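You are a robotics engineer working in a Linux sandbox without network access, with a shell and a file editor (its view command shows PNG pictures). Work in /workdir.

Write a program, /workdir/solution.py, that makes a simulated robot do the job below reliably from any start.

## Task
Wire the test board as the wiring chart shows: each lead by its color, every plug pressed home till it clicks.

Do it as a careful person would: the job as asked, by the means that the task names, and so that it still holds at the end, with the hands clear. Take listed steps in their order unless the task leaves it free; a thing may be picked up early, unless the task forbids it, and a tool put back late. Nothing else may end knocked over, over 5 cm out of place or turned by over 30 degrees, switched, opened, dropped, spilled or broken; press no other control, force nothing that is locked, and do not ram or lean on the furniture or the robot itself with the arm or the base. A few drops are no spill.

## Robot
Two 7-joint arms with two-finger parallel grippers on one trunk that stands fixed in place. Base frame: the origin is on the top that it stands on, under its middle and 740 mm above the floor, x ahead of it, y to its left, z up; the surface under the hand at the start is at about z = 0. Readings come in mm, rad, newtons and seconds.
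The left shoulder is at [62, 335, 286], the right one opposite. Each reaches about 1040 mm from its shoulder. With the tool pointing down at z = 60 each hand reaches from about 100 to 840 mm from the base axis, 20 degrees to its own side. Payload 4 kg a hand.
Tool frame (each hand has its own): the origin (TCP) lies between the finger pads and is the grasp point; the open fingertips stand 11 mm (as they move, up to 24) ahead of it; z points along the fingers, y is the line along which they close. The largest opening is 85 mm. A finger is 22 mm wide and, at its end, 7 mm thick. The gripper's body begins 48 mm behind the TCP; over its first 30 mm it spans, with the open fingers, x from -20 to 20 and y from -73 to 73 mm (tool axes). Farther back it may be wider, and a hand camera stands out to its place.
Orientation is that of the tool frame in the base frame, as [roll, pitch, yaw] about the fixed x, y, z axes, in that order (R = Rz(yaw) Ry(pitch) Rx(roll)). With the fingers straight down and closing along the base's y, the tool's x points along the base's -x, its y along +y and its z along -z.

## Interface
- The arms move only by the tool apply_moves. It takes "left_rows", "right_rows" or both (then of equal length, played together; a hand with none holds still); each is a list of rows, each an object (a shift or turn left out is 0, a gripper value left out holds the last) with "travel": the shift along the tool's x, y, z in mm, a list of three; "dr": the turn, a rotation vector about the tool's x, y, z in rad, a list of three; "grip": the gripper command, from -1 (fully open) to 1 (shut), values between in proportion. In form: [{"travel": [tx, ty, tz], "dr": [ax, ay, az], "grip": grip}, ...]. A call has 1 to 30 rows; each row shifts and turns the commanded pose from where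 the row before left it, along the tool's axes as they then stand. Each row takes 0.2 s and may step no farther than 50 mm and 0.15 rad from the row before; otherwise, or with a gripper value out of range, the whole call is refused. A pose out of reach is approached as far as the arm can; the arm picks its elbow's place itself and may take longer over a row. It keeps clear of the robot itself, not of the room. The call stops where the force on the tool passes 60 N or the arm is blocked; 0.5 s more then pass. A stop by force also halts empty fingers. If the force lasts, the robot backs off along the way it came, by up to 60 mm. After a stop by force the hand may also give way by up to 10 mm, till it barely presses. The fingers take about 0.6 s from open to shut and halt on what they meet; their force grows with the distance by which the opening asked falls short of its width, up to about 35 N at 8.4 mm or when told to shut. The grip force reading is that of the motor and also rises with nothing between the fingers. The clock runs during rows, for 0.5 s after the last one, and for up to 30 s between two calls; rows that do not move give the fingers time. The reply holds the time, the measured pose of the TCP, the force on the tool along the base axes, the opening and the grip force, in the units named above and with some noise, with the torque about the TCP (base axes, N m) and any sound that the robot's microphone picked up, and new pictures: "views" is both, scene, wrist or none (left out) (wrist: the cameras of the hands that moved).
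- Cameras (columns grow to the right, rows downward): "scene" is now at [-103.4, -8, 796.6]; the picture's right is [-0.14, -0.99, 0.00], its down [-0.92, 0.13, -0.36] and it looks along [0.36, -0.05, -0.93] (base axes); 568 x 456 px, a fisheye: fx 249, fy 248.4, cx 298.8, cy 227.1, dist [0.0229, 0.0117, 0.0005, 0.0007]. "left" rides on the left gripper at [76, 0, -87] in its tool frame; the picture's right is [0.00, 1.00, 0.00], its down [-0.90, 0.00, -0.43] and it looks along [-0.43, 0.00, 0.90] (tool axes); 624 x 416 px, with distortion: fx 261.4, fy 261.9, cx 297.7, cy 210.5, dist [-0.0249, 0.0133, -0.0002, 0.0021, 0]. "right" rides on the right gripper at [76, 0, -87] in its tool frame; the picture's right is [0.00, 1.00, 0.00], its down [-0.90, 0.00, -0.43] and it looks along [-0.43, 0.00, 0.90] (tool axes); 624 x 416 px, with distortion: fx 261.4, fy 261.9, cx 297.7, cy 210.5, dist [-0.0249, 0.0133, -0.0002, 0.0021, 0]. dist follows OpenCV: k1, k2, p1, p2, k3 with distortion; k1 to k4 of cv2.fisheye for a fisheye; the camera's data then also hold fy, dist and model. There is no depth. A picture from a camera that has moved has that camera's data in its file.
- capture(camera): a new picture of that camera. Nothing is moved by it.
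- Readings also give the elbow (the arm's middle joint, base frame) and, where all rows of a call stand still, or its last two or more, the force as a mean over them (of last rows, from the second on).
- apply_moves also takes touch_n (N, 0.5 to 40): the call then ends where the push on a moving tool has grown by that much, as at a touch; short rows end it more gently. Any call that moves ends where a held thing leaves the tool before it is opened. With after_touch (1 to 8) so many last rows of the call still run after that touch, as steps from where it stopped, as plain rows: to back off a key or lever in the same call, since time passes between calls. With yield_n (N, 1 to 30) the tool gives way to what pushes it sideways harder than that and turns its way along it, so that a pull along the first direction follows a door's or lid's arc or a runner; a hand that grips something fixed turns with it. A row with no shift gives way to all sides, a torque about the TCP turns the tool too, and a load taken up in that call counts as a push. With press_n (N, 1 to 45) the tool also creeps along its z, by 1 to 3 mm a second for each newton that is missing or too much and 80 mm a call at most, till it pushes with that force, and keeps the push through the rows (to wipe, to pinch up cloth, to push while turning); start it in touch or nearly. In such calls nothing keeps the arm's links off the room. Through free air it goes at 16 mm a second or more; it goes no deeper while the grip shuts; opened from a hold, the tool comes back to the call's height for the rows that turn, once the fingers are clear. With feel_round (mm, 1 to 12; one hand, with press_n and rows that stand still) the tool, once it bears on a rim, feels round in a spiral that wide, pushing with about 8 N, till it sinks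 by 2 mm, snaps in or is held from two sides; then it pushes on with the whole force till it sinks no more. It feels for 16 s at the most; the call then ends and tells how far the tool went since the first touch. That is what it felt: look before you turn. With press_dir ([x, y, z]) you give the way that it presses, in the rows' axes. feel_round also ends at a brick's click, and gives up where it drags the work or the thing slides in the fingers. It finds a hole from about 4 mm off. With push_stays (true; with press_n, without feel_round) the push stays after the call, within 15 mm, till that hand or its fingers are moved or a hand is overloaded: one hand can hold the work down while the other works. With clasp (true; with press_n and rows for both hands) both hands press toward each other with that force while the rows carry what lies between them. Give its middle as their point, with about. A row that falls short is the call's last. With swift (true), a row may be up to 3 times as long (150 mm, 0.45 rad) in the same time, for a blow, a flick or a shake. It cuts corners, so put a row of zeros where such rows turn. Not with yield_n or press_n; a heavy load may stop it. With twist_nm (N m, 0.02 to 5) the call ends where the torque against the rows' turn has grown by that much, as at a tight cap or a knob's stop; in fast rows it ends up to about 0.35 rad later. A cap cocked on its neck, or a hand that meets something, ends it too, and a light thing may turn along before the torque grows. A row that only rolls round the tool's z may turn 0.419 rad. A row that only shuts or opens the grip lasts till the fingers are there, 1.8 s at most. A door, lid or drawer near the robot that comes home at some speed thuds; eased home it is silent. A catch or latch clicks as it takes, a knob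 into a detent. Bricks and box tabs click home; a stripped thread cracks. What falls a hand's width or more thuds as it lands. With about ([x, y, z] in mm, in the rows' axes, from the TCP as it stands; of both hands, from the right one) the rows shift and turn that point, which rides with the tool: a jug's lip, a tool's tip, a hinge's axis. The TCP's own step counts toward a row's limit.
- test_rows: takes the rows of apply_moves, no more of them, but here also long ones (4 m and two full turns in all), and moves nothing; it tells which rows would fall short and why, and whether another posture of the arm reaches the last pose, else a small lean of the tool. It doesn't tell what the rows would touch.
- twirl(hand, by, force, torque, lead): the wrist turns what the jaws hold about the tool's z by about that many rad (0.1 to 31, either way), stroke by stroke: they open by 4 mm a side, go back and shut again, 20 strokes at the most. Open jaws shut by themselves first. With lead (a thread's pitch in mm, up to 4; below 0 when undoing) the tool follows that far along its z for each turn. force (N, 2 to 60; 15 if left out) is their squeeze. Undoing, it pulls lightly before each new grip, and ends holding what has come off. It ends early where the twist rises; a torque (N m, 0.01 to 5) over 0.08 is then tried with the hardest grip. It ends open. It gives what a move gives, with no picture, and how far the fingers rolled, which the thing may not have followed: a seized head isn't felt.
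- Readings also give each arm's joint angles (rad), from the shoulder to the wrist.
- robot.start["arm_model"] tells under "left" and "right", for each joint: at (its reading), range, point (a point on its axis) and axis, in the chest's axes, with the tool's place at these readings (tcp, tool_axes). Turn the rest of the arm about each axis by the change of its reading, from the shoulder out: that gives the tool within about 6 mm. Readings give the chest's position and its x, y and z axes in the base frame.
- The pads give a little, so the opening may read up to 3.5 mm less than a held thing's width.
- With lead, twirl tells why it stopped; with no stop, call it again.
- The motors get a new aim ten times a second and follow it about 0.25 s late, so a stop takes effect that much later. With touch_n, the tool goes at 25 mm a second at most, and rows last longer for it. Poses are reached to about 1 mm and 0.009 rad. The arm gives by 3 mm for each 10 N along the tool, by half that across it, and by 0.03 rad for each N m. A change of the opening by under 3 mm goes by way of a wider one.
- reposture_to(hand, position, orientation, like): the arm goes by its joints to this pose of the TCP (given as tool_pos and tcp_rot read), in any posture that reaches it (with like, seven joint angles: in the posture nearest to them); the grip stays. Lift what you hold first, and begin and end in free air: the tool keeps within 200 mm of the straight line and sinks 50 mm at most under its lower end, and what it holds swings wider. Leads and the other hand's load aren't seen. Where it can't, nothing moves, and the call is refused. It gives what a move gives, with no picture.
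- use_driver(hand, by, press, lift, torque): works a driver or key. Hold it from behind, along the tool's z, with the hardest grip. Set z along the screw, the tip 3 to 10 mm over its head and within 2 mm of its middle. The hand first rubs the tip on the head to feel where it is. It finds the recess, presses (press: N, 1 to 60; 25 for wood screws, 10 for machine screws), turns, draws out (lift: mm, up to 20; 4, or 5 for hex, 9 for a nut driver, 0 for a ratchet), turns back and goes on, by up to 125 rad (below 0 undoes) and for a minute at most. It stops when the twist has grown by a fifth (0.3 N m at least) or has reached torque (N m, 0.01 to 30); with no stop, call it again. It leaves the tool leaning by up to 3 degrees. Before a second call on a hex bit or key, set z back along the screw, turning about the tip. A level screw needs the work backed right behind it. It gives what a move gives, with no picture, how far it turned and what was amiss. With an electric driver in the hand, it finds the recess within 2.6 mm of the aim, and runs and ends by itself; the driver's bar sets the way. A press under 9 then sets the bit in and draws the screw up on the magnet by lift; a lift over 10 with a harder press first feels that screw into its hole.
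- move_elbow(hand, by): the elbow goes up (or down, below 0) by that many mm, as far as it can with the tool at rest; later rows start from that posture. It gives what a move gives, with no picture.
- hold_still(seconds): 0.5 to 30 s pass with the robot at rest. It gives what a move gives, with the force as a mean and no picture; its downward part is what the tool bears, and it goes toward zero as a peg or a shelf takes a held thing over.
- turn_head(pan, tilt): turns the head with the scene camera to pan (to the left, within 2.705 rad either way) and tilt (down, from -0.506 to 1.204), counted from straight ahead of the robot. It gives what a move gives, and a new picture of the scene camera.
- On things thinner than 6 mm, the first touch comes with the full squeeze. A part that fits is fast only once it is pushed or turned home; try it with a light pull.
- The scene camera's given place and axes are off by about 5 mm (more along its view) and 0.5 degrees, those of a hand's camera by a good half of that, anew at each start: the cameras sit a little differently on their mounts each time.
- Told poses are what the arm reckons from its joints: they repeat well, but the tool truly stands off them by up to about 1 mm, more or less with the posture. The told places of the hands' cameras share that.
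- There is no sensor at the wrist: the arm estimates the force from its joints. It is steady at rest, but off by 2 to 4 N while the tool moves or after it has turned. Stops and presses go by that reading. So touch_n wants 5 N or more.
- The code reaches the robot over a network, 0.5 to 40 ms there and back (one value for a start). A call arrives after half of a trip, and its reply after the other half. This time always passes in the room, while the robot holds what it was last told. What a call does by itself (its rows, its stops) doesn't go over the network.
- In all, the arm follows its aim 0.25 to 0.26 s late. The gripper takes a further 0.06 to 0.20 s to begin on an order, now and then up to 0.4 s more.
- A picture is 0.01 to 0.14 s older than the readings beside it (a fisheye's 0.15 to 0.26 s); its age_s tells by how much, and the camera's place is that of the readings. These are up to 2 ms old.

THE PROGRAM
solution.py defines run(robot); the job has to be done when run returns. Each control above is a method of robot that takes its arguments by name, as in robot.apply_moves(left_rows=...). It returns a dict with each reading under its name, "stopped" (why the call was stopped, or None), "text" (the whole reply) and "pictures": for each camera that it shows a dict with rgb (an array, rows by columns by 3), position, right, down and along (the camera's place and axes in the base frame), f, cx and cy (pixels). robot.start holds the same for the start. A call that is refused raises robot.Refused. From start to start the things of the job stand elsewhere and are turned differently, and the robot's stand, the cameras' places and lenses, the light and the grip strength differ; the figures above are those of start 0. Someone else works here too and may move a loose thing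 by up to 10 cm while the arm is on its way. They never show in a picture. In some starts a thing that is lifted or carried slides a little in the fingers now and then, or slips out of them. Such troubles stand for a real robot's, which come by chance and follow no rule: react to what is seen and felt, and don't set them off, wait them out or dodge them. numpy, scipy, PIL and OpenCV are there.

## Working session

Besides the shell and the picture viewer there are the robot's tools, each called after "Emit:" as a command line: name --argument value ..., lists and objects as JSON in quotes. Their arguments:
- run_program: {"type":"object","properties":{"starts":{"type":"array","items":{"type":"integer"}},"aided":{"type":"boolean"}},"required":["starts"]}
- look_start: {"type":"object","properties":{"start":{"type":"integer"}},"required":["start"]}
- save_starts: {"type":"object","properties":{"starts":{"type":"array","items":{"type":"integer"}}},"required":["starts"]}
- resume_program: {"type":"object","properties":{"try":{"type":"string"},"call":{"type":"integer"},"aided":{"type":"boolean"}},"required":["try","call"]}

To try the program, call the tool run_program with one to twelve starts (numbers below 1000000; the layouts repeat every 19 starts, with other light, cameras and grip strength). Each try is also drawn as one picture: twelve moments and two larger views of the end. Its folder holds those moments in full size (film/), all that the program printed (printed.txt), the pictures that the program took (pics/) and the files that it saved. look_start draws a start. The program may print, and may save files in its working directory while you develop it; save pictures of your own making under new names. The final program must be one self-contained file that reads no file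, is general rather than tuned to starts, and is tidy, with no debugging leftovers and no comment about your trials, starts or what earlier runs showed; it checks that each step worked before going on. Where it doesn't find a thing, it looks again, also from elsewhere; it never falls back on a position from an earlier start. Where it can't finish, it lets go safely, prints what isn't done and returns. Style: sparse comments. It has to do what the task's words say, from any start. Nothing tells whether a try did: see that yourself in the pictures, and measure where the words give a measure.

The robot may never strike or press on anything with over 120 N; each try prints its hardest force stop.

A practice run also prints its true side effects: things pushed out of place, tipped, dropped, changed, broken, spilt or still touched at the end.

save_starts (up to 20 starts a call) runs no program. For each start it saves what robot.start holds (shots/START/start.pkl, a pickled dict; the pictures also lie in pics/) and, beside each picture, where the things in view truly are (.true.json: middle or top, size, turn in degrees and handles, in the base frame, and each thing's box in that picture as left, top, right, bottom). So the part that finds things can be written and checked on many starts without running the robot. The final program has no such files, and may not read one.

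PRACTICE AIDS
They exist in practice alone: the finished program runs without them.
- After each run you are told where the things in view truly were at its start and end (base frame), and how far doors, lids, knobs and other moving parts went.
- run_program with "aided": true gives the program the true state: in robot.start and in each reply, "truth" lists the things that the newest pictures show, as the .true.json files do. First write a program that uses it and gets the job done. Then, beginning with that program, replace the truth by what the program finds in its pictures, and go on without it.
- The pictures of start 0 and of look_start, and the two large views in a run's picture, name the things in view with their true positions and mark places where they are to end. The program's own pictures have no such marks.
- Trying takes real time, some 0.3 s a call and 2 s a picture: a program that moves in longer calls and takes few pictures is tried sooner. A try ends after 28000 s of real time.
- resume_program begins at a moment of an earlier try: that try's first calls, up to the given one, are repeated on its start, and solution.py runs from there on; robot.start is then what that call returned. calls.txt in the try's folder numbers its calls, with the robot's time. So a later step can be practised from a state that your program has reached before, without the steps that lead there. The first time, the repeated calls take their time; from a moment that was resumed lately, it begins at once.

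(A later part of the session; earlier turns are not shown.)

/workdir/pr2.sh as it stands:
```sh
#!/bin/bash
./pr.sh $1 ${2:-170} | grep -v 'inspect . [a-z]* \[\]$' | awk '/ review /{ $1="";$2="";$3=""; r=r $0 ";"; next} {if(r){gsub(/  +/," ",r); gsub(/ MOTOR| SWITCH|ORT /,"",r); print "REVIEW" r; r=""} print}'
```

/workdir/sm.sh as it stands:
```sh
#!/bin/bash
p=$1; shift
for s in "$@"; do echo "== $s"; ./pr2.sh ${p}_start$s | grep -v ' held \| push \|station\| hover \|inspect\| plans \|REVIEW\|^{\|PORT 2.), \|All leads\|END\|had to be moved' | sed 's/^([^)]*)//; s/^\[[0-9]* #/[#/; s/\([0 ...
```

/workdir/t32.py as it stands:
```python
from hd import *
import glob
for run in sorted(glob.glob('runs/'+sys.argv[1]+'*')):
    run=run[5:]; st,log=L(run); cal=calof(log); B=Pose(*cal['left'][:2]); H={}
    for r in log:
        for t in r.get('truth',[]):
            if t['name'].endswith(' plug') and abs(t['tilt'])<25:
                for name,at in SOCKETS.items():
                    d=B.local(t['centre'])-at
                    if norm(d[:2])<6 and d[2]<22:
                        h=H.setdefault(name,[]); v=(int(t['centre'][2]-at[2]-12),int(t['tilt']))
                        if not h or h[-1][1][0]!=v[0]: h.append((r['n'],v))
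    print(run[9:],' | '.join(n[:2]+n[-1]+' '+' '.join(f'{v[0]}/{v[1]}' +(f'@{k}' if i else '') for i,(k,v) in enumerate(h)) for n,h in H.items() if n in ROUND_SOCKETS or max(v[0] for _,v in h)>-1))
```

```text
    [-9.5 -1.3 -0.7] 12.6 lag 5.3    [-13.5  -1.9   3.6] 12.7 lag 2.5[1067 #539]  held gap 14.0 [-9.7  0.  18.7] 12.5 tilt 37 true [-6.7 -0.6 19.2] 37 0.0
[1074 #542]  held gap 14.0 [-8.9  0.  20.2] 12.5 tilt 0 true [-6.6  0.2 18.3] 0 89.0
[1076 #544]  held gap 14.0 [-9.7  0.  20.2] 10.0 tilt 2 true [-7.  -0.2 19. ] 0 89.0
[1079 #546]   push [-0.4  0.5 10.5] [ 1.5 -0.6  0.7] None  the force on the tool changed
[1086 #547]   push [-3.8 -1.3  0.2] [ 0.8 -0.6  1.1] None  it sank and bears again, or i
[1088 #548]   push [-3.1 -1.4 -1.5] [-3.  -2.3 18.9] snap 
[1093 #551]   push [-2.8 -2.  -1.3] [-1.4 -2.9 18.7] None 
[1103 #557] SEATED ('PORT 3', 'green')
[1114 #564] review POWER 0.93 -0.8
[1114 #564] review BATTERY 0.78 3.0
[1114 #564] review LEFT MOTOR 0.92 2.0
[1114 #564] review PORT 2 0.65 2.5
[1114 #564] review RIGHT MOTOR 0.94 0.3
[1114 #564] review PORT 3 0.82 3.6
[1114 #564] review INTAKE MOTOR 0.89 1.0
[1114 #564] review PORT 5 0.71 0.0
[1114 #564] review BUMP SWITCH 0.74 -1.0
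[1114 #564] review PORT 8 0.81 -1.0
All leads are wired as the chart shows.
[1128 #570] END 10 cpu 75 ['snap', 'snap', 'snap', 'snap', 'snap', 'snap', 'snap', 'snap', 'snap', 'snap']
----------------------------------------------------------------------------------------------------------------------------------------------------------------------------------------------------------------------------------------------------------------------------------------------------------------------------------------------------------------------------------------------------------------------------------------------------------------------------------------------------------------------------------------------------------------------------------------------------------------------------------------------------------------------------------------------------------------------------
[10, set(), 10, 0, 0]

start 332: the program ran to its end; ended at 1356 s after 682 calls; force stops 0; side effects: none; picture: runs/035_start332/film.png
truly, at the start (base frame, mm): red lead middle [229.0, -326.0, 3.0]; red plug middle [131.0, -274.0, 7.0], turned -69.0 degrees; red plug middle [146.0, -314.0, 7.0], turned -69.0 degrees; yellow lead middle [285.0, 174.0, 3.0]; yellow plug middle [171.0, 191.0, 7.0], turned -88.0 degrees; yellow plug middle [172.0, 149.0, 7.0], turned -88.0 degrees; green lead middle [398.0, -299.0, 3.0]; green plug middle [281.0, -288.0, 7.0], turned -76.0 degrees; green plug middle [291.0, -329.0, 7.0], turned -76.0 degrees; blue lead middle [192.0, 159.0, 5.0]; blue plug middle [76.0, 151.0, 7.0], turned -71.0 degrees; blue plug middle [90.0, 111.0, 7.0], turned -71.0 degrees; white lead middle [268.0, -431.0, 3.0]; wiring chart middle [524.0, -48.0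, 133.0], turned -89.0 degrees
truly, at the end (base frame, mm): red lead middle [345.0, -132.0, 71.0]; yellow lead middle [293.0, -1.0, 87.0]; green lead middle [208.0, -170.0, 100.0]; blue lead middle [380.0, 42.0, 68.0]; white lead middle [308.0, -190.0, 85.0]; white plug middle [370.0, -220.0, 49.0], turned 91.0 degrees; brass pinion middle [270.0, 510.0, 12.0], turned 29.0 degrees; black pinion middle [270.0, 450.0, 6.0], turned 80.0 degrees; red gear middle [190.0, 405.0, 6.0], turned 97.0 degrees; cover plate middle [360.0, 447.0, 20.0], turned -90.0 degrees; plate rest middle [360.0, 445.0, 7.0], turned -90.0 degrees; lift motor middle [275.0, 380.0, 17.0], turned -86.0 degrees; gearbox leaflet middle [558.0, 700.0, 133.0], turned -90.0 degrees
31] inspect r green ['0.97 [ 141.7 -207.4    8.9] h-22 [-0.1  0.1  1. ]', '0.53 [ 290.7 -251.8   20.7] h-57 [0.8 0.2 0.6]']
[1258 #631]  plans ['PORT 3 r 3.0 (38, 1.3) 32 cr0.0/30']
([0.1 0.3 1. ] 1.00)[1267 #634]  hover 0.00 [ 141.8 -207.1    9.8] h-23 [-0.1  0.1  1. ] ([139.0, -206.0, 9.0], -23.0, 86)
([0.1 0.  0.4] 1.00)[1268 #635]  hover 0.00 [ 141.9 -207.1   10.2] h-22 [-0.1  0.1  1. ] ([139.0, -206.0, 9.0], -23.0, 86)
([-0.9 -0.8 -2.8] 1.00)[1271 #637]  hover 0.00 [ 141.  -207.9    7.4] h-22 [0.  0.1 1. ] ([139.0, -207.0, 8.0], -23.0, 84)
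[1281 #641]  held gap 15.8 [-3.5  0.  23.7] 50.0 tilt 84 true [-1.6 -0.4 23.6] 84 -112.0
[1294 #643]  station [-88.4  63.   69.6] -180 w0.3
    [-7.6 -1.3 -0.1] 14.9 lag 4.4    [-9.9 -1.   3.3] 14.7 lag 2.1[1307 #652]  held gap 15.8 [-8.   0.  22.8] 5.0 tilt 30 true [-6.6  0.5 23.2] 29 90.0
[1313 #655]  held gap 15.8 [-7.2  0.  22.8] 2.5 tilt 2 true [-7.3  0.6 23.5] 1 90.0
[1315 #657]  held gap 15.8 [-6.8  0.  22.8] 2.5 tilt 0 true [-6.7 -0.1 23.3] 1 90.0
[1318 #659]   push [-0.3  0.7  4.7] [ 0.   1.  -1.1] None  the force on the tool changed
[1320 #660]   push [-0.2  1.  -1.2] [-2.4 -1.4 17.7] snap 
[1324 #663]   push [-0.2  1.  -1.3] [-1.5 -1.4 21.7] None 
[1333 #669] SEATED ('PORT 3', 'green')
[1343 #676] review POWER 0.90 0.8
[1343 #676] review BATTERY 0.80 0.8
[1343 #676] review LEFT MOTOR 0.80 1.8
[1343 #676] review PORT 2 0.83 1.0
[1343 #676] review RIGHT MOTOR 0.67 0.2
[1343 #676] review PORT 3 0.84 0.5
[1343 #676] review INTAKE MOTOR 0.90 1.0
[1343 #676] review PORT 5 0.69 1.2
[1343 #676] review BUMP SWITCH 0.78 -1.5
[1343 #676] review PORT 8 0.75 -1.2
All leads are wired as the chart shows.
[1355 #681] END 10 cpu 106 ['snap', 'snap', 'snap', 'snap', 'snap', 'snap', 'snap', 'snap', 'snap', 'snap']
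----------------------------------------------------------------------------------------------------------------------------------------------------------------------------------------------------------------------------------------------------------------------------------------------------------------------------------------------------------------------------------------------------------------------------------------------------------------------------------------------------------------------------------------------------------------------------------------------------------------------------------------------------------------------------------------------------------------------------
[10, set(), 10, 0, 0]
```

```bash
cd /workdir; ./sm.sh 035 305 307 308 309 310 311 312 313 327 329 330 332; python3 t32.py 035
```

```text
== 305
PO BA IN PO5 BU The white lead: the right hand can't get at PORT 8.
[#357] laid [260 -280 18.4] -30 14.0
PO8 [#414] over yellow {'blue'}
[#422] narrowed [-0 -0 6.8]
The yellow lead: the fingers met something above the plug.
[#454] search yellow [[191, 172, 20], [206, 154, 7], [243, 132, 7]]
LE [#515] regrip [(22.0), (-22.0)] 19.6
[#519] regrip [(-22.0)] 18.4
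The yellow lead: the left hand can't get to [292 69 181.]: reposture_to was refused: it found no way there; nothing moved.
[#530] laid [220 240 8.3] -39 14.0
[#548] regrip [(22.0), (-22.0)] 20.4
[#552] regrip [(-22.0)] 18.0
PO2 The green lead: the plug slipped out of the fingers.
RI [#669] tow right 4 [314 -240 36.7] 23 [0 0 -1.] [-1 -0 5.] pinched 16 [#682] laid [379 -319 11.2] 134 16.0
[#697] tow right 1 [291 -240 40.] 30 [-0 0 -0.9] [-8 -0 10.5] pinched 16 [#711] laid [399 -299 9.1] 143 16.0
[#721] tow right 6 [286 -224 39.6] 13 [-0 0 -0.8] [-40 6 15.4] pinched 2 [#734] laid [420 -300 0.8] 159 2.0
!! [1478 #749] apply_moves None pop []
RI PO3 --------------------------------------------------------------------------------------------------------------------------------------------------------------------------
[10, set(), 11, 1, 1]

== 307
[#58] over red {'green'}
IN PO5 BU PO8 LE PO2 RI [#384] regrip [(-22.0), (22.0)] 21.2
[#388] regrip [(22.0)] 18.1
The green lead: the hand has no room at the plug.
[#399] tow right 2 [236 -169 39.3] 30 [-0 0 -0.9] [3 2 10.7] pinched 21 [#411] laid [179 -119 12.] -33 21.2
[#428] regrip [(22.0), (-22.0)] 21.2
PO3 PO [#514] tow right 1 [309 -244 36.4] 30 [0 0 -1.] [-1 0 5.1] pinched 16 [#526] laid [319 -299 11.3] 35 16.0
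BA --------------------------------------------------------------------------------------------------------------------------------------------------------------------------
[10, set(), 10, 0, 0]

== 308
[#61] over red {'green'}
IN [#112] over blue {'yellow'}
BU PO8 [#212] over yellow {'blue'}
PO5 [#262] tow left 1 [271 296 39.1] 30 [-0 0 -0.9] [3 1 9.2] pinched 13 [#274] laid [220 340 13.2] -25 13.9
LE PO2 RI PO3 PO BA --------------------------------------------------------------------------------------------------------------------------------------------------------------------------
[10, set(), 10, 0, 0]

== 309
PO BA IN PO5 BU PO8 LE PO2 RI [#463] tow right 0 [236 -65 37.5] 30 [0 0 -1.] [-0 -1 5.1] pinched 15 [#476] laid [179 -20 13.4] -54 14.8
[#495] regrip [(-22.0), (22.0)] 21.2
The green lead: the hand has no room at the plug.
[#514] regrip [(22.0), (-22.0)] 21.2
[#518] regrip [(-22.0)] 17.6
The green lead: the hand has no room at the plug.
!! [1024 #533] apply_moves None pop []
RI PO3 --------------------------------------------------------------------------------------------------------------------------------------------------------------------------
[10, set(), 11, 1, 0]

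== 310
PO BA PO5 [#200] tow right 3 [93 95 29.] 30 [0 -0 -0.9] [-6 0 2.1] pinched 16 [#223] laid [139 179 8.4] 15 16.0
IN BU PO8 LE [#423] tow left 2 [255 122 39.6] 24 [-0 0 -0.9] [-34 0 0.4] [#432] narrowed [0 -0 2.]
pinched 3 [#439] laid [180 220 0.6] -41 3.6
PO2 RI PO3 --------------------------------------------------------------------------------------------------------------------------------------------------------------------------
[10, set(), 10, 0, 0]

== 311
PO BA IN PO5 BU PO8 LE PO2 The green lead: the plug slipped out of the fingers.
RI PO3 --------------------------------------------------------------------------------------------------------------------------------------------------------------------------
[10, set(), 10, 0, 1]

== 312
PO BA IN PO5 BU PO8 LE PO2 RI PO3 ----------------------------------------------------------------------------------------------------------------------------------------------------------------------
[10, set(), 10, 0, 0]

== 313
PO [#107] tow right 2 [165 -242 34.8] 36 [-0 -0 -0.8] [-59 -1 3.8] pinched 0 The red lead: the fingers missed its cable.
BA PO5 [#219] tow right 5 [203 154 34.6] 36 [0 -0 -0.9] [-46 0 6.1] pinched 2 [#240] laid [140 -80 10.1] 8 2.4
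IN BU PO8 LE PO2 RI [#520] tow right 1 [300 -303 27.8] 30 [-0 0 -0.9] [-6 0 1.8] pinched 14 [#535] laid [339 -359 8.2] 115 14.0
PO3 --------------------------------------------------------------------------------------------------------------------------------------------------------------------------
[10, set(), 10, 0, 0]

== 327
[#60] over red {'green'}
IN [#111] over blue {'yellow'}
BU PO8 [#207] over yellow {'blue'}
PO5 LE PO2 RI The green lead: the right hand fell 10 mm short (stopped in row 5 (right hand): touch by as much as was asked; the commanded pose now lies on the row's line, as far along
[#411] laid [180 0 11.8] -60 14.0
PO3 PO BA --------------------------------------------------------------------------------------------------------------------------------------------------------------------------
[10, set(), 10, 0, 0]

== 329
PO BA PO5 [#215] regrip [(-22.0), (22.0)] 20.8
[#219] regrip [(22.0)] 17.6
[#223] regrip [] 21.6
The blue lead: the fingers didn't close on the plug's sides.
[#240] regrip [(-22.0), (22.0)] 21.2
[#244] regrip [(22.0)] 17.6
[#248] regrip [] 17.6
The blue lead: the fingers didn't close on the plug's sides.
[#259] tow left 0 [139 -23 45.7] 30 [0 0 -1.] [-5 -0 7.7] pinched 21 [#273] laid [281 219 10.7] -28 16.0
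!! [585 #289] apply_moves None pop []
PO5 IN BU [#420] tow right 1 [255 -270 37.9] 36 [-0 0 -0.9] [-35 0 -1.] pinched 3 [#432] laid [280 -359 -2.1] 104 3.6
PO8 LE [#531] tow left 1 [252 122 43.5] 24 [0 0 -1.] [-41 1 8.] [#540] narrowed [1 -0 -0.1]
pinched 3 [#548] laid [239 219 -7.3] -40 3.1
PO2 RI PO3 --------------------------------------------------------------------------------------------------------------------------------------------------------------------------
[10, set(), 11, 1, 0]

== 330
PO BA IN PO5 BU PO8 LE PO2 RI The green lead: the plug can't be stood upright for PORT 3.
[#505] laid [180 -119 8.5] -26 14.0
PO3 --------------------------------------------------------------------------------------------------------------------------------------------------------------------------
[10, set(), 10, 0, 0]

== 332
PO [#107] tow right 2 [157 -249 27.5] 36 [-0 -0 -0.8] [-47 3 2.4] pinched 3 [#120] laid [200 -359 8.9] 7 2.5
BA PO5 [#244] search blue [[182, 167, 10]]
[#244] tow left 2 [223 140 47.7] 36 [-0 0 -0.9] [-44 -0 -6.4] pinched 3 [#261] laid [139 20 -4.9] -2 3.2
IN BU PO8 LE PO2 RI [#571] search green [[238, -235, 21], [238, -355, 9], [232, -326, 8], [210, -435, 7]]
[#589] tow left 3 [235 -284 35.2] 36 [0 0 -1.] [-52 2 -5.5] pinched 0 [#609] laid [219 -380 5.6] 60 0.7
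PO3 --------------------------------------------------------------------------------------------------------------------------------------------------------------------------
[10, set(), 10, 0, 0]

305 POR 0/1 | BAY 0/1 | LER -1/3 0/2@526
307 PO2 -1/0 0/4@462 | POR 0/2 | BAY 0/0
308 POR 1/2 | BAY 0/1
309 POR 0/0 | BAY 0/1
310 POR 0/0 | BAY 0/0
311 POR 1/2 | BAY 1/2 | PO2 1/3
312 POR 0/1 | BAY 1/2
313 POR 0/1 | BAY 0/1
327 POR 0/0 | BAY 0/1
329 POR 0/1 | BAY 0/1
330 POR 1/2 | BAY 3/2
332 POR 0/1 | BAY 0/0 | RIR -1/1 0/4@623
```

```bash
cd /workdir && ls && ls v | head -50 && wc -l src/* && cat final.py && cat dbg.py
```

```text
ba.pkl
ba.py
base0.py
boards.pkl
build.sh
cal.pkl
collect.py
cr.py
data.py
dbg.py
e1.py
e2.py
e3.py
e4.py
e5.py
e6.py
e7.py
e8_head.py
ed.py
ends.py
feas.py
final.py
hd.py
hdata.py
lg.py
model0.py
mont.py
p1.py
pics
pr.sh
pr2.sh
runs
shots
sm.sh
sol.py
solution.py
src
start0
sv.py
t1.py
t10.py
t11.py
t12.py
t13.py
t14.py
t15.py
t16.py
t17.py
t18.py
t19.py
t2.py
t20.py
t21.py
t22.py
t23.py
t24.py
t25.py
t26.py
t27.py
t28.py
t29.py
t3.py
t30.py
t31.py
t32.py
t4.py
t5.py
t6.py
t7.py
t8.py
t9.py
t_cal.py
t_cal2.py
t_ch.py
t_col.py
t_d.py
t_f.py
t_h.py
t_i.py
t_map.py
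t_mat.py
t_ortho.py
t_plan.py
t_plug.py
t_r.py
t_shape.py
tr.py
v
vis0.py
a.png
after.txt
b.png
before.txt
c.png
cal_012_start0.pkl
cal_012_start3.pkl
cal_012_start8.pkl
feat.pkl
final030.py
hf.pkl
holds.pkl
sc0.png
sc12.png
sc18.png
sc6.png
scenes.pkl
sol_old.py
src012
src013
src014
src017
src018
src028
src029
src035
t26.pkl
   120 src/a_head.py
   191 src/b_kin.py
   119 src/c_cam.py
   131 src/d_board.py
   103 src/d_chart.py
   249 src/d_plug.py
   298 src/e_arm.py
   186 src/f_plan.py
   555 src/g_job.py
  1952 total
import ast,glob,re
src=''.join(open(f).read() for f in sorted(glob.glob('/workdir/src/*.py')))
lines=src.split('\n')
for n in ast.walk(ast.parse(src)):
    if isinstance(n,ast.Expr) and isinstance(n.value,ast.Call) and getattr(n.value.func,'id','')=='debug':
        assert n.lineno==n.end_lineno
        a=n.value.args
        lines[n.lineno-1]=' '*n.col_offset+ast.get_source_segment(src,a[-1]) if a[0].value=='push' else None
out='\n'.join(l for l in lines if l is not None)
tree=ast.parse(out); assert 'debug' not in out and 'truth' not in out
open('/workdir/solution.py','w').write(out)
import collections
words=collections.Counter(re.findall(r'[A-Za-z_]\w*',out))
for n in ast.walk(tree):
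    name=n.name if isinstance(n,(ast.FunctionDef,ast.ClassDef)) else n.id if isinstance(n,ast.Name) else n.attr if isinstance(n,ast.Attribute) and isinstance(n.ctx,ast.Store) else (n.asname or n.name) if isinstance(n,ast.alias) else None
    if name and words[name]==1 and name not in dir(__builtins__) and not name.startswith('__') and name!='run': print('once:',name)
    if isinstance(n,ast.FunctionDef):
        loads={m.id for m in ast.walk(n) if isinstance(m,ast.Name) and isinstance(m.ctx,ast.Load)}
        stores={m.id for m in ast.walk(n) if isinstance(m,ast.Name) and isinstance(m.ctx,ast.Store)}|{a.arg for a in n.args.args}
        if stores-loads-{'_','self'}: print('unused in',n.name,stores-loads-{'_','self'})
print(len(out.split('\n')),'lines; longest',max(map(len,out.split('\n'))))


import pickle,time,traceback
np.set_printoptions(precision=1,suppress=True,linewidth=200)
LOG=[]; SUM=[]
def _truth(job,colour,near):
    c=[t for t in job.link.readings.get('truth',[]) if t['name']==colour+' plug']
    return min(c,key=lambda t:norm(near-t['centre'])) if c else None
def debug(what,job,*a):
    if what=='follow': return print('(%s %.2f)'%a,end='')
    if what=='over' and not a[1]: return
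    T=f"[{job.link.readings['clock']:.0f} #{NCALL[0]}]"
    def tag(**k): LOG[-1].update(tag=what,seated=dict(job.room.seated),**k)
    if what=='survey':
        print(T,job.wiring,[(x.board.p,x.mount) for x in job.arms]); print({c:np.round(v).tolist() for c,v in job.sightings.items()})
        tag(cal={x.hand:(x.board.p,x.board.R,x.mount) for x in job.arms},chart=(job.room.chart.p,job.room.chart.R),tall=job.room.tall,low=job.room.low)
    elif what=='inspect':
        arm,colour,plugs=a; tag(colour=colour,plugs=[(s,p.p,p.R) for s,p in plugs])
        print(T,'inspect',arm.hand[0],colour,[f'{s:.2f} {p.p} h{heading(-p.R[:,0]):.0f} {p.R[2]}' for s,p in plugs])
    elif what=='plans':
        print(T,' plans',[f'{name} {arm.hand[0]} {p[0]:.1f} {p[1]} {p[2]} cr{l.crowding(grasp(l.plug,None,*p[1])[0],(p[2]+5,18)):.1f}/{len(l.cable)}' for _,p,l,arm,name in a[0]])
    elif what=='review':
        tag(); print(T,'review %s %.2f %.1f'%a)
    elif what=='hover':
        arm,colour,p,s=a; t=_truth(job,colour,p.p); tag(colour=colour,plugs=[(s,p.p,p.R)])
        print(T,f' hover {s:.2f} {p.p} h{heading(-p.R[:,0]):.0f} {p.R[2]}',t and (t['centre'],t['yaw']+90,t['tilt']))
    elif what=='held':
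        arm=a[0]; h=arm.hold
        t=_truth(job,h.colour,arm.pose.p); P=arm.pose@h.pose
        tag(hold=(h.colour,h.middle,h.slant,h.wide))
        print(T,f' held gap {arm.gap:.1f} {h.middle} {h.slant:.1f} tilt {np.degrees(np.arccos(-P.R[2,0])):.0f}',*a[1:],'true' if t else '',*((arm.pose.local(t['centre']),t['tilt'],t['yaw']) if t else ()))
    elif what=='station':
        arm,P=a; print(T,' station',arm.board.local(P.p),round(heading(-P.R[:,0])),f'w{arm.winding(P):.1f}')
    elif what=='pivot':
        arm,r=a; print('   ',arm.reading('wrist_force'),arm.reading('grip_force'),f'lag {r:.1f}',end='')
    elif what=='push':
        arm,home,r=a; print(T,'  push',(arm.pose(arm.hold.tip)-home(arm.hold.tip))@turn(Z,heading(home.R[:,0])),arm.reading('wrist_force'),r.get('heard'),(r['stopped'] or '').split(':')[-1][:30])
    elif what=='seated':
        a[0].look(); tag(); print(T,'SEATED',list(job.room.seated.items())[-1])
    elif what=='end':
        next(job.overviews()); tag(); SUM.extend([len(job.room.seated),job.proud,*(job.link.heard(s) for s in ('snap','pop','thud'))]); print(T,'END',len(job.room.seated),'cpu',round(time.process_time()),job.link.sounds.split())
    else: print(T,what,*a)
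NCALL=[0]
_call=Link.call
def call(self,c,**a):
    r=_call(self,c,**a); NCALL[0]+=1
    if r.get('pictures'): LOG.append(dict(r,tag='',n=NCALL[0]))
    if (r['stopped'] and not {'touch_n','press_n'}&set(a)) or 'leant' in r['text'] or 'out of reach' in r['text'] or r.get('heard') not in (None,'snap'):
        print(f"!! [{r['clock']:.0f} #{NCALL[0]}]",c,r['stopped'],r.get('heard'),[l[:200] for l in r['text'].split('\n') if 'leant' in l or 'reach' in l])
    return r
Link.call=call
_run=run
def run(robot):
    try: _run(robot)
    except Exception: traceback.print_exc(file=__import__('sys').stdout)
    pickle.dump((dict(robot.start),LOG),open('log.pkl','wb'))
    print('-'*700); print(SUM)
```

```bash
cd /workdir && python3 final.py && cat src/a_head.py src/e_arm.py
```

```text
1933 lines; longest 141
"""Wires the test board as its chart shows. Lengths are in mm, angles in degrees unless said otherwise."""
from contextlib import suppress
from itertools import product

import cv2
import numpy as np
from PIL import Image, ImageDraw, ImageFont
from scipy import ndimage
from scipy.optimize import least_squares, linear_sum_assignment
from scipy.sparse.csgraph import dijkstra
from scipy.spatial.transform import Rotation

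X, Y, Z = np.eye(3)
DOWN = np.diag([-1.0, 1.0, -1.0])
SIDE = {"left": 1, "right": -1}
PILLARS = [((60, y, 0), (60, y, 286), 55) for y in (-330, 330)]  # the arms' feet: two ends and a radius

# The board's parts, from its middle: x away from the robot, y to the left, z above the table.
BOARD_SIZE = np.array([220.0, 410.0, 12.0])
SOCKETS = {
    "PORT 1": (-58, 60, 42), "PORT 2": (-58, 29, 42), "PORT 3": (-58, -2, 42), "PORT 4": (-58, -33, 42),
    "PORT 5": (-5, 60, 42), "PORT 6": (-5, 29, 42), "PORT 7": (-5, -2, 42), "PORT 8": (-5, -33, 42),
    "POWER": (-36, -64, 42), "BATTERY": (72, -38, 44), "BUMP SWITCH": (60, -150, 38),
    "LEFT MOTOR": (-45, 137, 45), "RIGHT MOTOR": (-45, -163, 45), "INTAKE MOTOR": (60, 137, 45),
}
PORTS, DEVICES = list(SOCKETS)[:9], list(SOCKETS)[9:]
ROUND_SOCKETS = ("POWER", "BATTERY")
SOCKET_MOUTH = np.array([9.2, 13.2])
LABELS, LABEL_SIZE = [(x, y) for x in (-81, 24) for y in (-150, 150)], np.array([15.0, 78.0])
HOUSINGS = [  # middle, size, height of the top; the last one is the bump switch with its button
    ((-36, 0), (94, 158), 42), ((72, 0), (44, 110), 44), ((-45, 149), (36, 60), 45),
    ((-45, -151), (36, 60), 45), ((60, 149), (36, 60), 45), ((66, -150), (48, 50), 38),
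]

# The chart, from the middle of its lower edge: y to the left, z up its face.
CHART_SIZE, CHART_LEAN, CHART_FOOT = np.array([420.0, 300.0]), 30, 195
CHART_ROWS = 226.0 - 49 * np.arange(5)
CHART_ICON = (38, -80)
COLOURS = ("red", "yellow", "green", "blue", "white")

# A plug's frame: the origin in the middle of its body, x toward its tip, y across its width.
BODY = np.array([12.0, 8.0, 7.0])
BLADE = np.array([6.0, 6.0, 4.0])
PIN = np.array([4.5, 2.5, 2.5])
ROUND_LEAD = "red"

ALONG_TOOL = np.array([[0, 0, 1.0], [0, -1, 0], [1, 0, 0]])
LEAD_LENGTH = 420.0

GRASP_HOVER, SOCKET_HOVER, LOOP_HEIGHT = 55.0, 80.0, 285.0
SHUT = 1.5  # the opening of an idle hand, so that no cable gets between its fingers


def turn(axis, degrees):
    return Rotation.from_rotvec(np.multiply.outer(np.radians(degrees), axis)).as_matrix()


def rotvec(matrix):
    return Rotation.from_matrix(matrix).as_rotvec()


def spin(vector):
    return Rotation.from_rotvec(vector).as_matrix()


def norm(v):
    return np.linalg.norm(v, axis=-1)


def unit(v):
    return v / np.maximum(norm(v), 1e-9)[..., None]


def heading(v):
    return np.degrees(np.arctan2(v[1], v[0]))


def leaning(yaw, lean):
    """Tool axes with the wrist leaning toward the given heading and the camera on the other side."""
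    return turn(Z, yaw) @ turn(Y, lean) @ DOWN


class Pose:
    def __init__(self, p, R=np.eye(3)):
        self.p, self.R = np.array(p, float), np.array(R, float)

    def __call__(self, points):
        return np.asarray(points, float) @ self.R.T + self.p

    def __matmul__(self, other):
        return Pose(self(other.p), self.R @ other.R)

    def local(self, points):
        return (np.asarray(points, float) - self.p) @ self.R

    def inverse(self):
        return Pose(-self.p @ self.R, self.R.T)

    def shifted(self, by):
        return Pose(self.p + by, self.R)

    def nudged(self, step):
        return self @ Pose(step[:3], spin(step[3:6]))

    def toward(self, other, share):
        return Pose(self.p + share * (other.p - self.p), self.R @ spin(share * rotvec(self.R.T @ other.R)))

    def gap(self, other):
        return norm(other.p - self.p), np.degrees(norm(rotvec(self.R.T @ other.R)))


class Trouble(Exception):
    """A step that didn't work."""


class Lost(Exception):
    """A plug has left the fingers, or isn't to be found."""


FAULTS = (Trouble, Lost, ValueError, IndexError, cv2.error)  # the last three: nothing usable in a picture


# ---------------------------------------------------------------- moving

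class Link:
    """Passes calls to the robot and keeps its latest readings and all that it has heard."""

    def __init__(self, robot):
        self.robot, self.readings, self.sounds = robot, dict(robot.start), ""

    def call(self, control, **arguments):
        try:
            reply = getattr(self.robot, control)(**arguments)
        except self.robot.Refused as refusal:
            raise Trouble(f"{control} was refused: {refusal}") from None
        self.readings.update(reply)
        self.sounds += f" {reply.get('heard', '')}"
        return reply

    def heard(self, sound):
        return self.sounds.count(sound)


class Arm:
    SWIVELS = np.arange(-60, 76, 7.5)
    WEIGHTS = np.array([1.0, 1.0, 0.6, 0.8, 0.5, 0.6, 0.8])
    SIGHT = unit(np.array([-0.22, 0.0, 1.0]))

    def __init__(self, link, room, hand):
        self.link, self.room, self.hand, self.side = link, room, hand, SIDE[hand]
        self.linkage = Linkage(link.robot.start, hand)
        self.aim = self.pose
        self.eye = self.pose.local(link.robot.start["pictures"][hand]["position"])
        self.gains, self.mount = white_balance(link.robot.start["pictures"][hand]), np.zeros(6)
        self.rest = self.rods()  # where this arm waits while the other one moves
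        self.board = self.other = None
        self.hold = self.tether = None  # the plug in the fingers, and where the other end of its lead is
        self.busy = False  # from opening the fingers for a lead until they have let go of it

    def reading(self, name):
        return np.array(self.link.readings[f"{self.hand}_{name}"], float)

    @property
    def pose(self):
        return Pose(self.reading("tool_pos"), Rotation.from_euler("xyz", self.reading("tcp_rot")).as_matrix())

    @property
    def q(self):
        return self.reading("joint angles")

    @property
    def gap(self):
        return float(np.clip(self.reading("finger_gap"), 0, 85))

    def rods(self):
        points = self.linkage.forward(self.q[None])[0][0]
        return [(points[1], points[3], 58), (points[3], points[5], 58), (points[5], points[7], 80)]

    def command(self, control, **arguments):
        reply = self.link.call(control, **arguments)
        if self.hold and self.gap < 8:
            self.aim, self.hold = self.pose, None
            raise Lost("the plug slipped out of the fingers")
        return reply

    def slide(self, *goals, gap=None, step=30.0, wait=0, **options):
        """Moves in straight lines."""
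        stops = [self.aim]
        for goal in goals or [self.aim]:
            start = stops[-1]
            far, angle = start.gap(goal)
            count = int(np.clip(np.ceil(max(far / step, angle / 6)), 1, (30 - wait) // max(len(goals), 1)))
            stops += [start.toward(goal, (k + 1) / count) for k in range(count)]
        stops += stops[-1:] * wait
        rows = [{"travel": a.local(b.p).round(5).tolist(), "dr": rotvec(a.R.T @ b.R).round(7).tolist()}
                for a, b in zip(stops, stops[1:])]
        if gap is not None:
            rows[0]["grip"] = float(1 - gap / 42.5)
        reply = self.command("apply_moves", **{f"{self.hand}_rows": rows}, **options)
        cut_short = reply["stopped"] or "out of reach" in reply["text"] or "press_n" in options
        self.aim = self.pose if cut_short else stops[-1]
        return reply

    def reach(self, *goals, **options):
        reply = self.slide(*goals, **options)
        far, angle = self.pose.gap(goals[-1])
        if far > 6 or angle > 3:
            raise Trouble(f"the {self.hand} hand fell {far:.0f} mm short ({reply['stopped'] or 'out of reach'})")
        return reply

    def lower(self, goal, tolerance):
        """Goes down gently, once more with a narrower opening if a finger lands on something, and eases off what it touches."""
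        touched = self.slide(goal, step=5, touch_n=10)["stopped"]
        if self.pose.gap(goal)[0] > tolerance:
            self.slide(self.aim.shifted(3 * Z))
            self.slide(gap=min(self.gap, 19.5), wait=2)
            touched = self.slide(goal, step=3, touch_n=10)["stopped"]
            debug("narrowed", self, self.pose.p - goal.p)
        if self.pose.gap(goal)[0] > tolerance:
            raise Trouble("the fingers met something above the plug")
        if touched:
            self.slide(self.aim.shifted(0.7 * Z))

    def look(self, reply=None):
        reply = reply or self.slide(views="wrist")
        view = View(reply["pictures"][self.hand], self.gains, self.mount)
        for low, high in hand_boxes(self.gap):
            view.hide(self.pose(box_skin(low, high, 200)))
        for rod in self.other.rods() + PILLARS:
            view.hide_rod(*rod)
        return view

    def clearances(self, q):
        """For each posture: how far the hand is from things, the arm from things and the robot, the hand above leads."""
        points, _, R = self.linkage.forward(q)
        centres, radii = hand_spheres(self.gap)
        keep = (radii > 0) | (np.arange(len(radii)) % 5 == 0)
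        tips = np.concatenate([box_skin(*box, 200) for box in hand_boxes(self.gap)] + [[(8, 0, 42)]])
        centres, radii = np.r_[centres[keep], tips], np.r_[radii[keep], np.zeros(len(tips))]
        hand = points[:, 7:] + centres @ R.transpose(0, 2, 1)
        return np.stack([(self.room.distance(hand) - radii).min(1),
                         np.minimum(self.limb_clearance(q), (self.robot_distance(hand) - radii).min(1)),
                         (self.room.headroom(hand) - radii).min(1)], 1)

    def robot_distance(self, points):
        return np.min([trunk_distance(points)] + [rod_distance(points, a, b) - r for a, b, r in self.other.rest], 0)

    def limb_clearance(self, q):
        limbs = self.linkage.spheres(q)[:, 2:]
        return np.minimum(self.room.distance(limbs), self.robot_distance(limbs)).min(1) - 52

    def postures(self, *poses):
        """Postures for the first pose from which the others are reached in straight lines, and how awkward each is."""
        first, good, slack = None, True, np.inf
        for pose in poses:
            q, exists = self.linkage.postures(pose, self.SWIVELS)
            first = q if first is None else first
            slack = np.minimum(slack, self.linkage.slack(q))
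            good = good & exists & (slack > 0.05) & (abs(q - first).max(1) < 1.2) & (q[:, 5] > 0.2) & (q[:, 1] > 0.08)
            if good.any():
                good[good] = self.limb_clearance(q[good]) > 22
            if not good.any():
                break
        strain = ((self.SWIVELS - 12) / 70) ** 2 + 3 * np.maximum(0.25 - slack, 0)
        return first[good], strain[good]

    def hand_clearance(self, pose, gap):
        centres, radii = hand_spheres(gap)
        centres = pose(centres)
        near = np.min([self.room.distance(centres), centres[:, 2], self.robot_distance(centres) - 12], 0)
        return (near - radii).min()

    def leeway(self, pose, gap):
        return min(self.hand_clearance(pose, gap), self.room.distance(pose(finger_points(gap))).min())

    def winding(self, pose):
        """A cost for having the cable, which leaves the fingers on the side away from the camera, run round the hand."""
        facing = unit(-pose.R[:2, 0]) @ unit((self.tether - pose.p)[:2])
        return max(0, np.degrees(np.arccos(np.clip(facing, -1, 1))) - 80) ** 2 / 1400

    def effort(self, a, b):
        return norm((np.asarray(a)[..., None, :] - b) * self.WEIGHTS)

    def detours(self, ends):
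        """Postures by way of which the arm might get from one posture to another."""
        a, b, middle = (self.linkage.pose(q) for q in (*ends, ends.mean(0)))
        stops = [self.postures(Pose((*p[:2], max(a.p[2], b.p[2]) + rise), R))[0][::3]
                 for rise in (40, 100, 200) for p, R in ((a.p, a.R), (b.p, b.R), ((a.p + b.p) / 2, middle.R))]
        scatter = np.random.default_rng(0).normal(size=(300, 7)) * np.tile((0.15, 0.3, 0.6), 100)[:, None]
        return np.concatenate(stops + [np.linspace(*ends, 300) + scatter])

    def route(self, goal, tethered):
        """Postures to pass through, or None."""
        ends = np.array([self.q, goal])
        needed = np.minimum(self.clearances(ends).min(0) - 3, (25, 20, 0))

        def allowed(q):
            good = (self.linkage.slack(q) > 0.02) & (self.clearances(q) >= needed).all(1)
            if tethered:
                stretch = norm(self.linkage.forward(np.r_[ends, q])[0][:, 7] - self.tether)
                good &= stretch[2:] < max(stretch[:2].max() + 15, 250)
            return good

        def free(a, b):
            path = np.linspace(a, b, int(self.effort(a, b)[0] / 0.07) + 7)[1:-1]
            return allowed(path[4::5]).all() and allowed(path).all()

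        if free(*ends):
            return [goal]
        stops = self.detours(ends)
        stops = np.r_[ends, stops[allowed(stops)]]
        costs = 0.4 + self.effort(stops, stops) ** 1.3
        for _ in range(300):
            onward, way = dijkstra(costs, indices=1, return_predecessors=True)[1], [0]
            if onward[0] < 0:
                break
            while way[-1] != 1:
                way.append(onward[way[-1]])
            blocked = [(a, b) for a, b in zip(way, way[1:]) if not free(stops[a], stops[b])]
            if not blocked:
                return list(stops[way[1:]])
            for a, b in blocked:
                alike = np.outer(*np.exp(-self.effort(stops[[a, b]], stops) ** 2 / 0.3))
                costs += 0.3 * (alike + alike.T)
                costs[a, b] = costs[b, a] = np.inf
        return None

    def travel(self, goal, postures=None, tethered=False):
        """Moves through free air, by the joints, to the cheapest of the postures that has a route."""
        options, costs = postures or self.postures(goal)
        problem = "no way is free"
        for k in np.argsort(self.effort(self.q, options) + costs)[:4]:
            try:
                stops = self.route(options[k], tethered)
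                for stop in stops or []:
                    count = int(self.effort(self.q[:6].tolist() + [stop[6]], stop)[0] / 0.9) + 1
                    for q in np.linspace(self.q, stop, count + 1)[1:]:
                        self.swing(q, goal if np.allclose(q, options[k]) else self.linkage.pose(q))
                if stops:
                    return
            except Trouble as trouble:
                problem = trouble
        raise Trouble(f"the {self.hand} hand can't get to {goal.p.round()}: {problem}")

    def swing(self, q, pose):
        reply = self.command("reposture_to", hand=self.hand, position=pose.p.tolist(), like=q.tolist(),
                             orientation=Rotation.from_matrix(pose.R).as_euler("xyz").tolist())
        arrived = not reply["stopped"] and self.pose.gap(pose)[0] < 8
        self.aim = pose if arrived else self.pose
        if not arrived:
            raise Trouble(reply["stopped"] or "it fell short")

    def viewpoint(self, target, distance, yaw, lean):
        R = leaning(yaw, lean)
        return Pose(target - R @ (distance * self.SIGHT + self.eye), R)

    def look_from(self, wishes):
        """Takes a picture from the best of these poses, each with a cost, that is easy to get to."""
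        options = []
        for cost, goal in sorted(wishes, key=lambda wish: wish[0]):
            if len(options) > 2 and cost > min(option[0] for option in options):
                break
            ahead = goal([(0, 0, 0), (0, 0, -300)])[:, 0].min() > 20
            if ahead and self.room.headroom(goal(finger_points(self.gap))).min() > 0 and self.hand_clearance(goal, self.gap) > 20:
                postures = self.postures(goal)
                if len(postures[0]):
                    options.append((cost + 0.6 * (self.effort(self.q, postures[0]) + postures[1]).min(), goal, postures))
        for _, goal, postures in sorted(options, key=lambda option: option[0])[:3]:
            with suppress(Trouble):
                self.travel(goal, postures)
                return self.look()
        raise Trouble(f"the {self.hand} camera can't get a view")

    def look_along(self, target, distance, yaw, lean):
        return self.look_from([(farther / 40 + abs(swing) / 25 + abs(tip) / 12,
                                self.viewpoint(np.asarray(target, float), distance + farther, yaw + swing, lean + tip))
                               for farther in (0, 50, 120) for swing in range(-160, 181, 20) for tip in (0, 12, -12, 24)])

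    def look_at(self, target, distance, earlier=()):
        """Looks down at a point, from another direction than the earlier views did."""
        wishes = []
        for farther, yaw, lean in product((0, 50, 120), range(0, 360, 20), (-12, 12, 36)):
            goal = self.viewpoint(target, distance + farther, yaw, lean)
            back = unit(goal(self.eye) - target)
            sameness = max([0] + [1 - norm(back - unit(view.pose.p - target)) / 0.7 for view in earlier]) ** 2
            sight = target + np.outer(np.arange(20, distance, 12), back)
            hidden = np.minimum(self.room.distance(sight), trunk_distance(sight)).min() < 12
            wishes.append((farther / 60 + 4 * sameness + 3 * hidden, goal))
        return self.look_from(wishes)

    def rise(self, height, step=14, **options):
        """Goes straight up, as far as there is room; tells why it stopped early."""
        for z in np.arange(height, self.aim.p[2] + 5, -15):
            goal = Pose((*self.aim.p[:2], z), self.aim.R)
            if len(self.postures(goal)[0]) and self.hand_clearance(goal, self.gap) > 0:
                return self.slide(goal, step=step, **options)["stopped"]
        return None

    def lift(self, height, pull=14):
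        """Slowly raises what the fingers hold, and puts it back if that takes more than a light pull."""
        start = self.aim
        if self.rise(height, step=5, touch_n=pull):
            self.hold = None
            self.slide(start, step=5, touch_n=pull)
            raise Trouble("it is caught on something")

    def open(self, gap):
        self.busy = True
        self.slide(gap=gap, wait=1)

    def park(self):
        """Waits at its own side, with the elbow out of the other arm's way."""
        goal = Pose((200, 630 * self.side, 320), leaning(125 * self.side, 0))
        if self.pose.gap(goal)[0] > 10:
            options, costs = self.postures(goal)
            elbows = self.linkage.forward(options)[0][:, 3]
            self.travel(goal, (options, costs + abs(elbows[:, 0] - 20) / 25))
        self.rest = self.rods()
```

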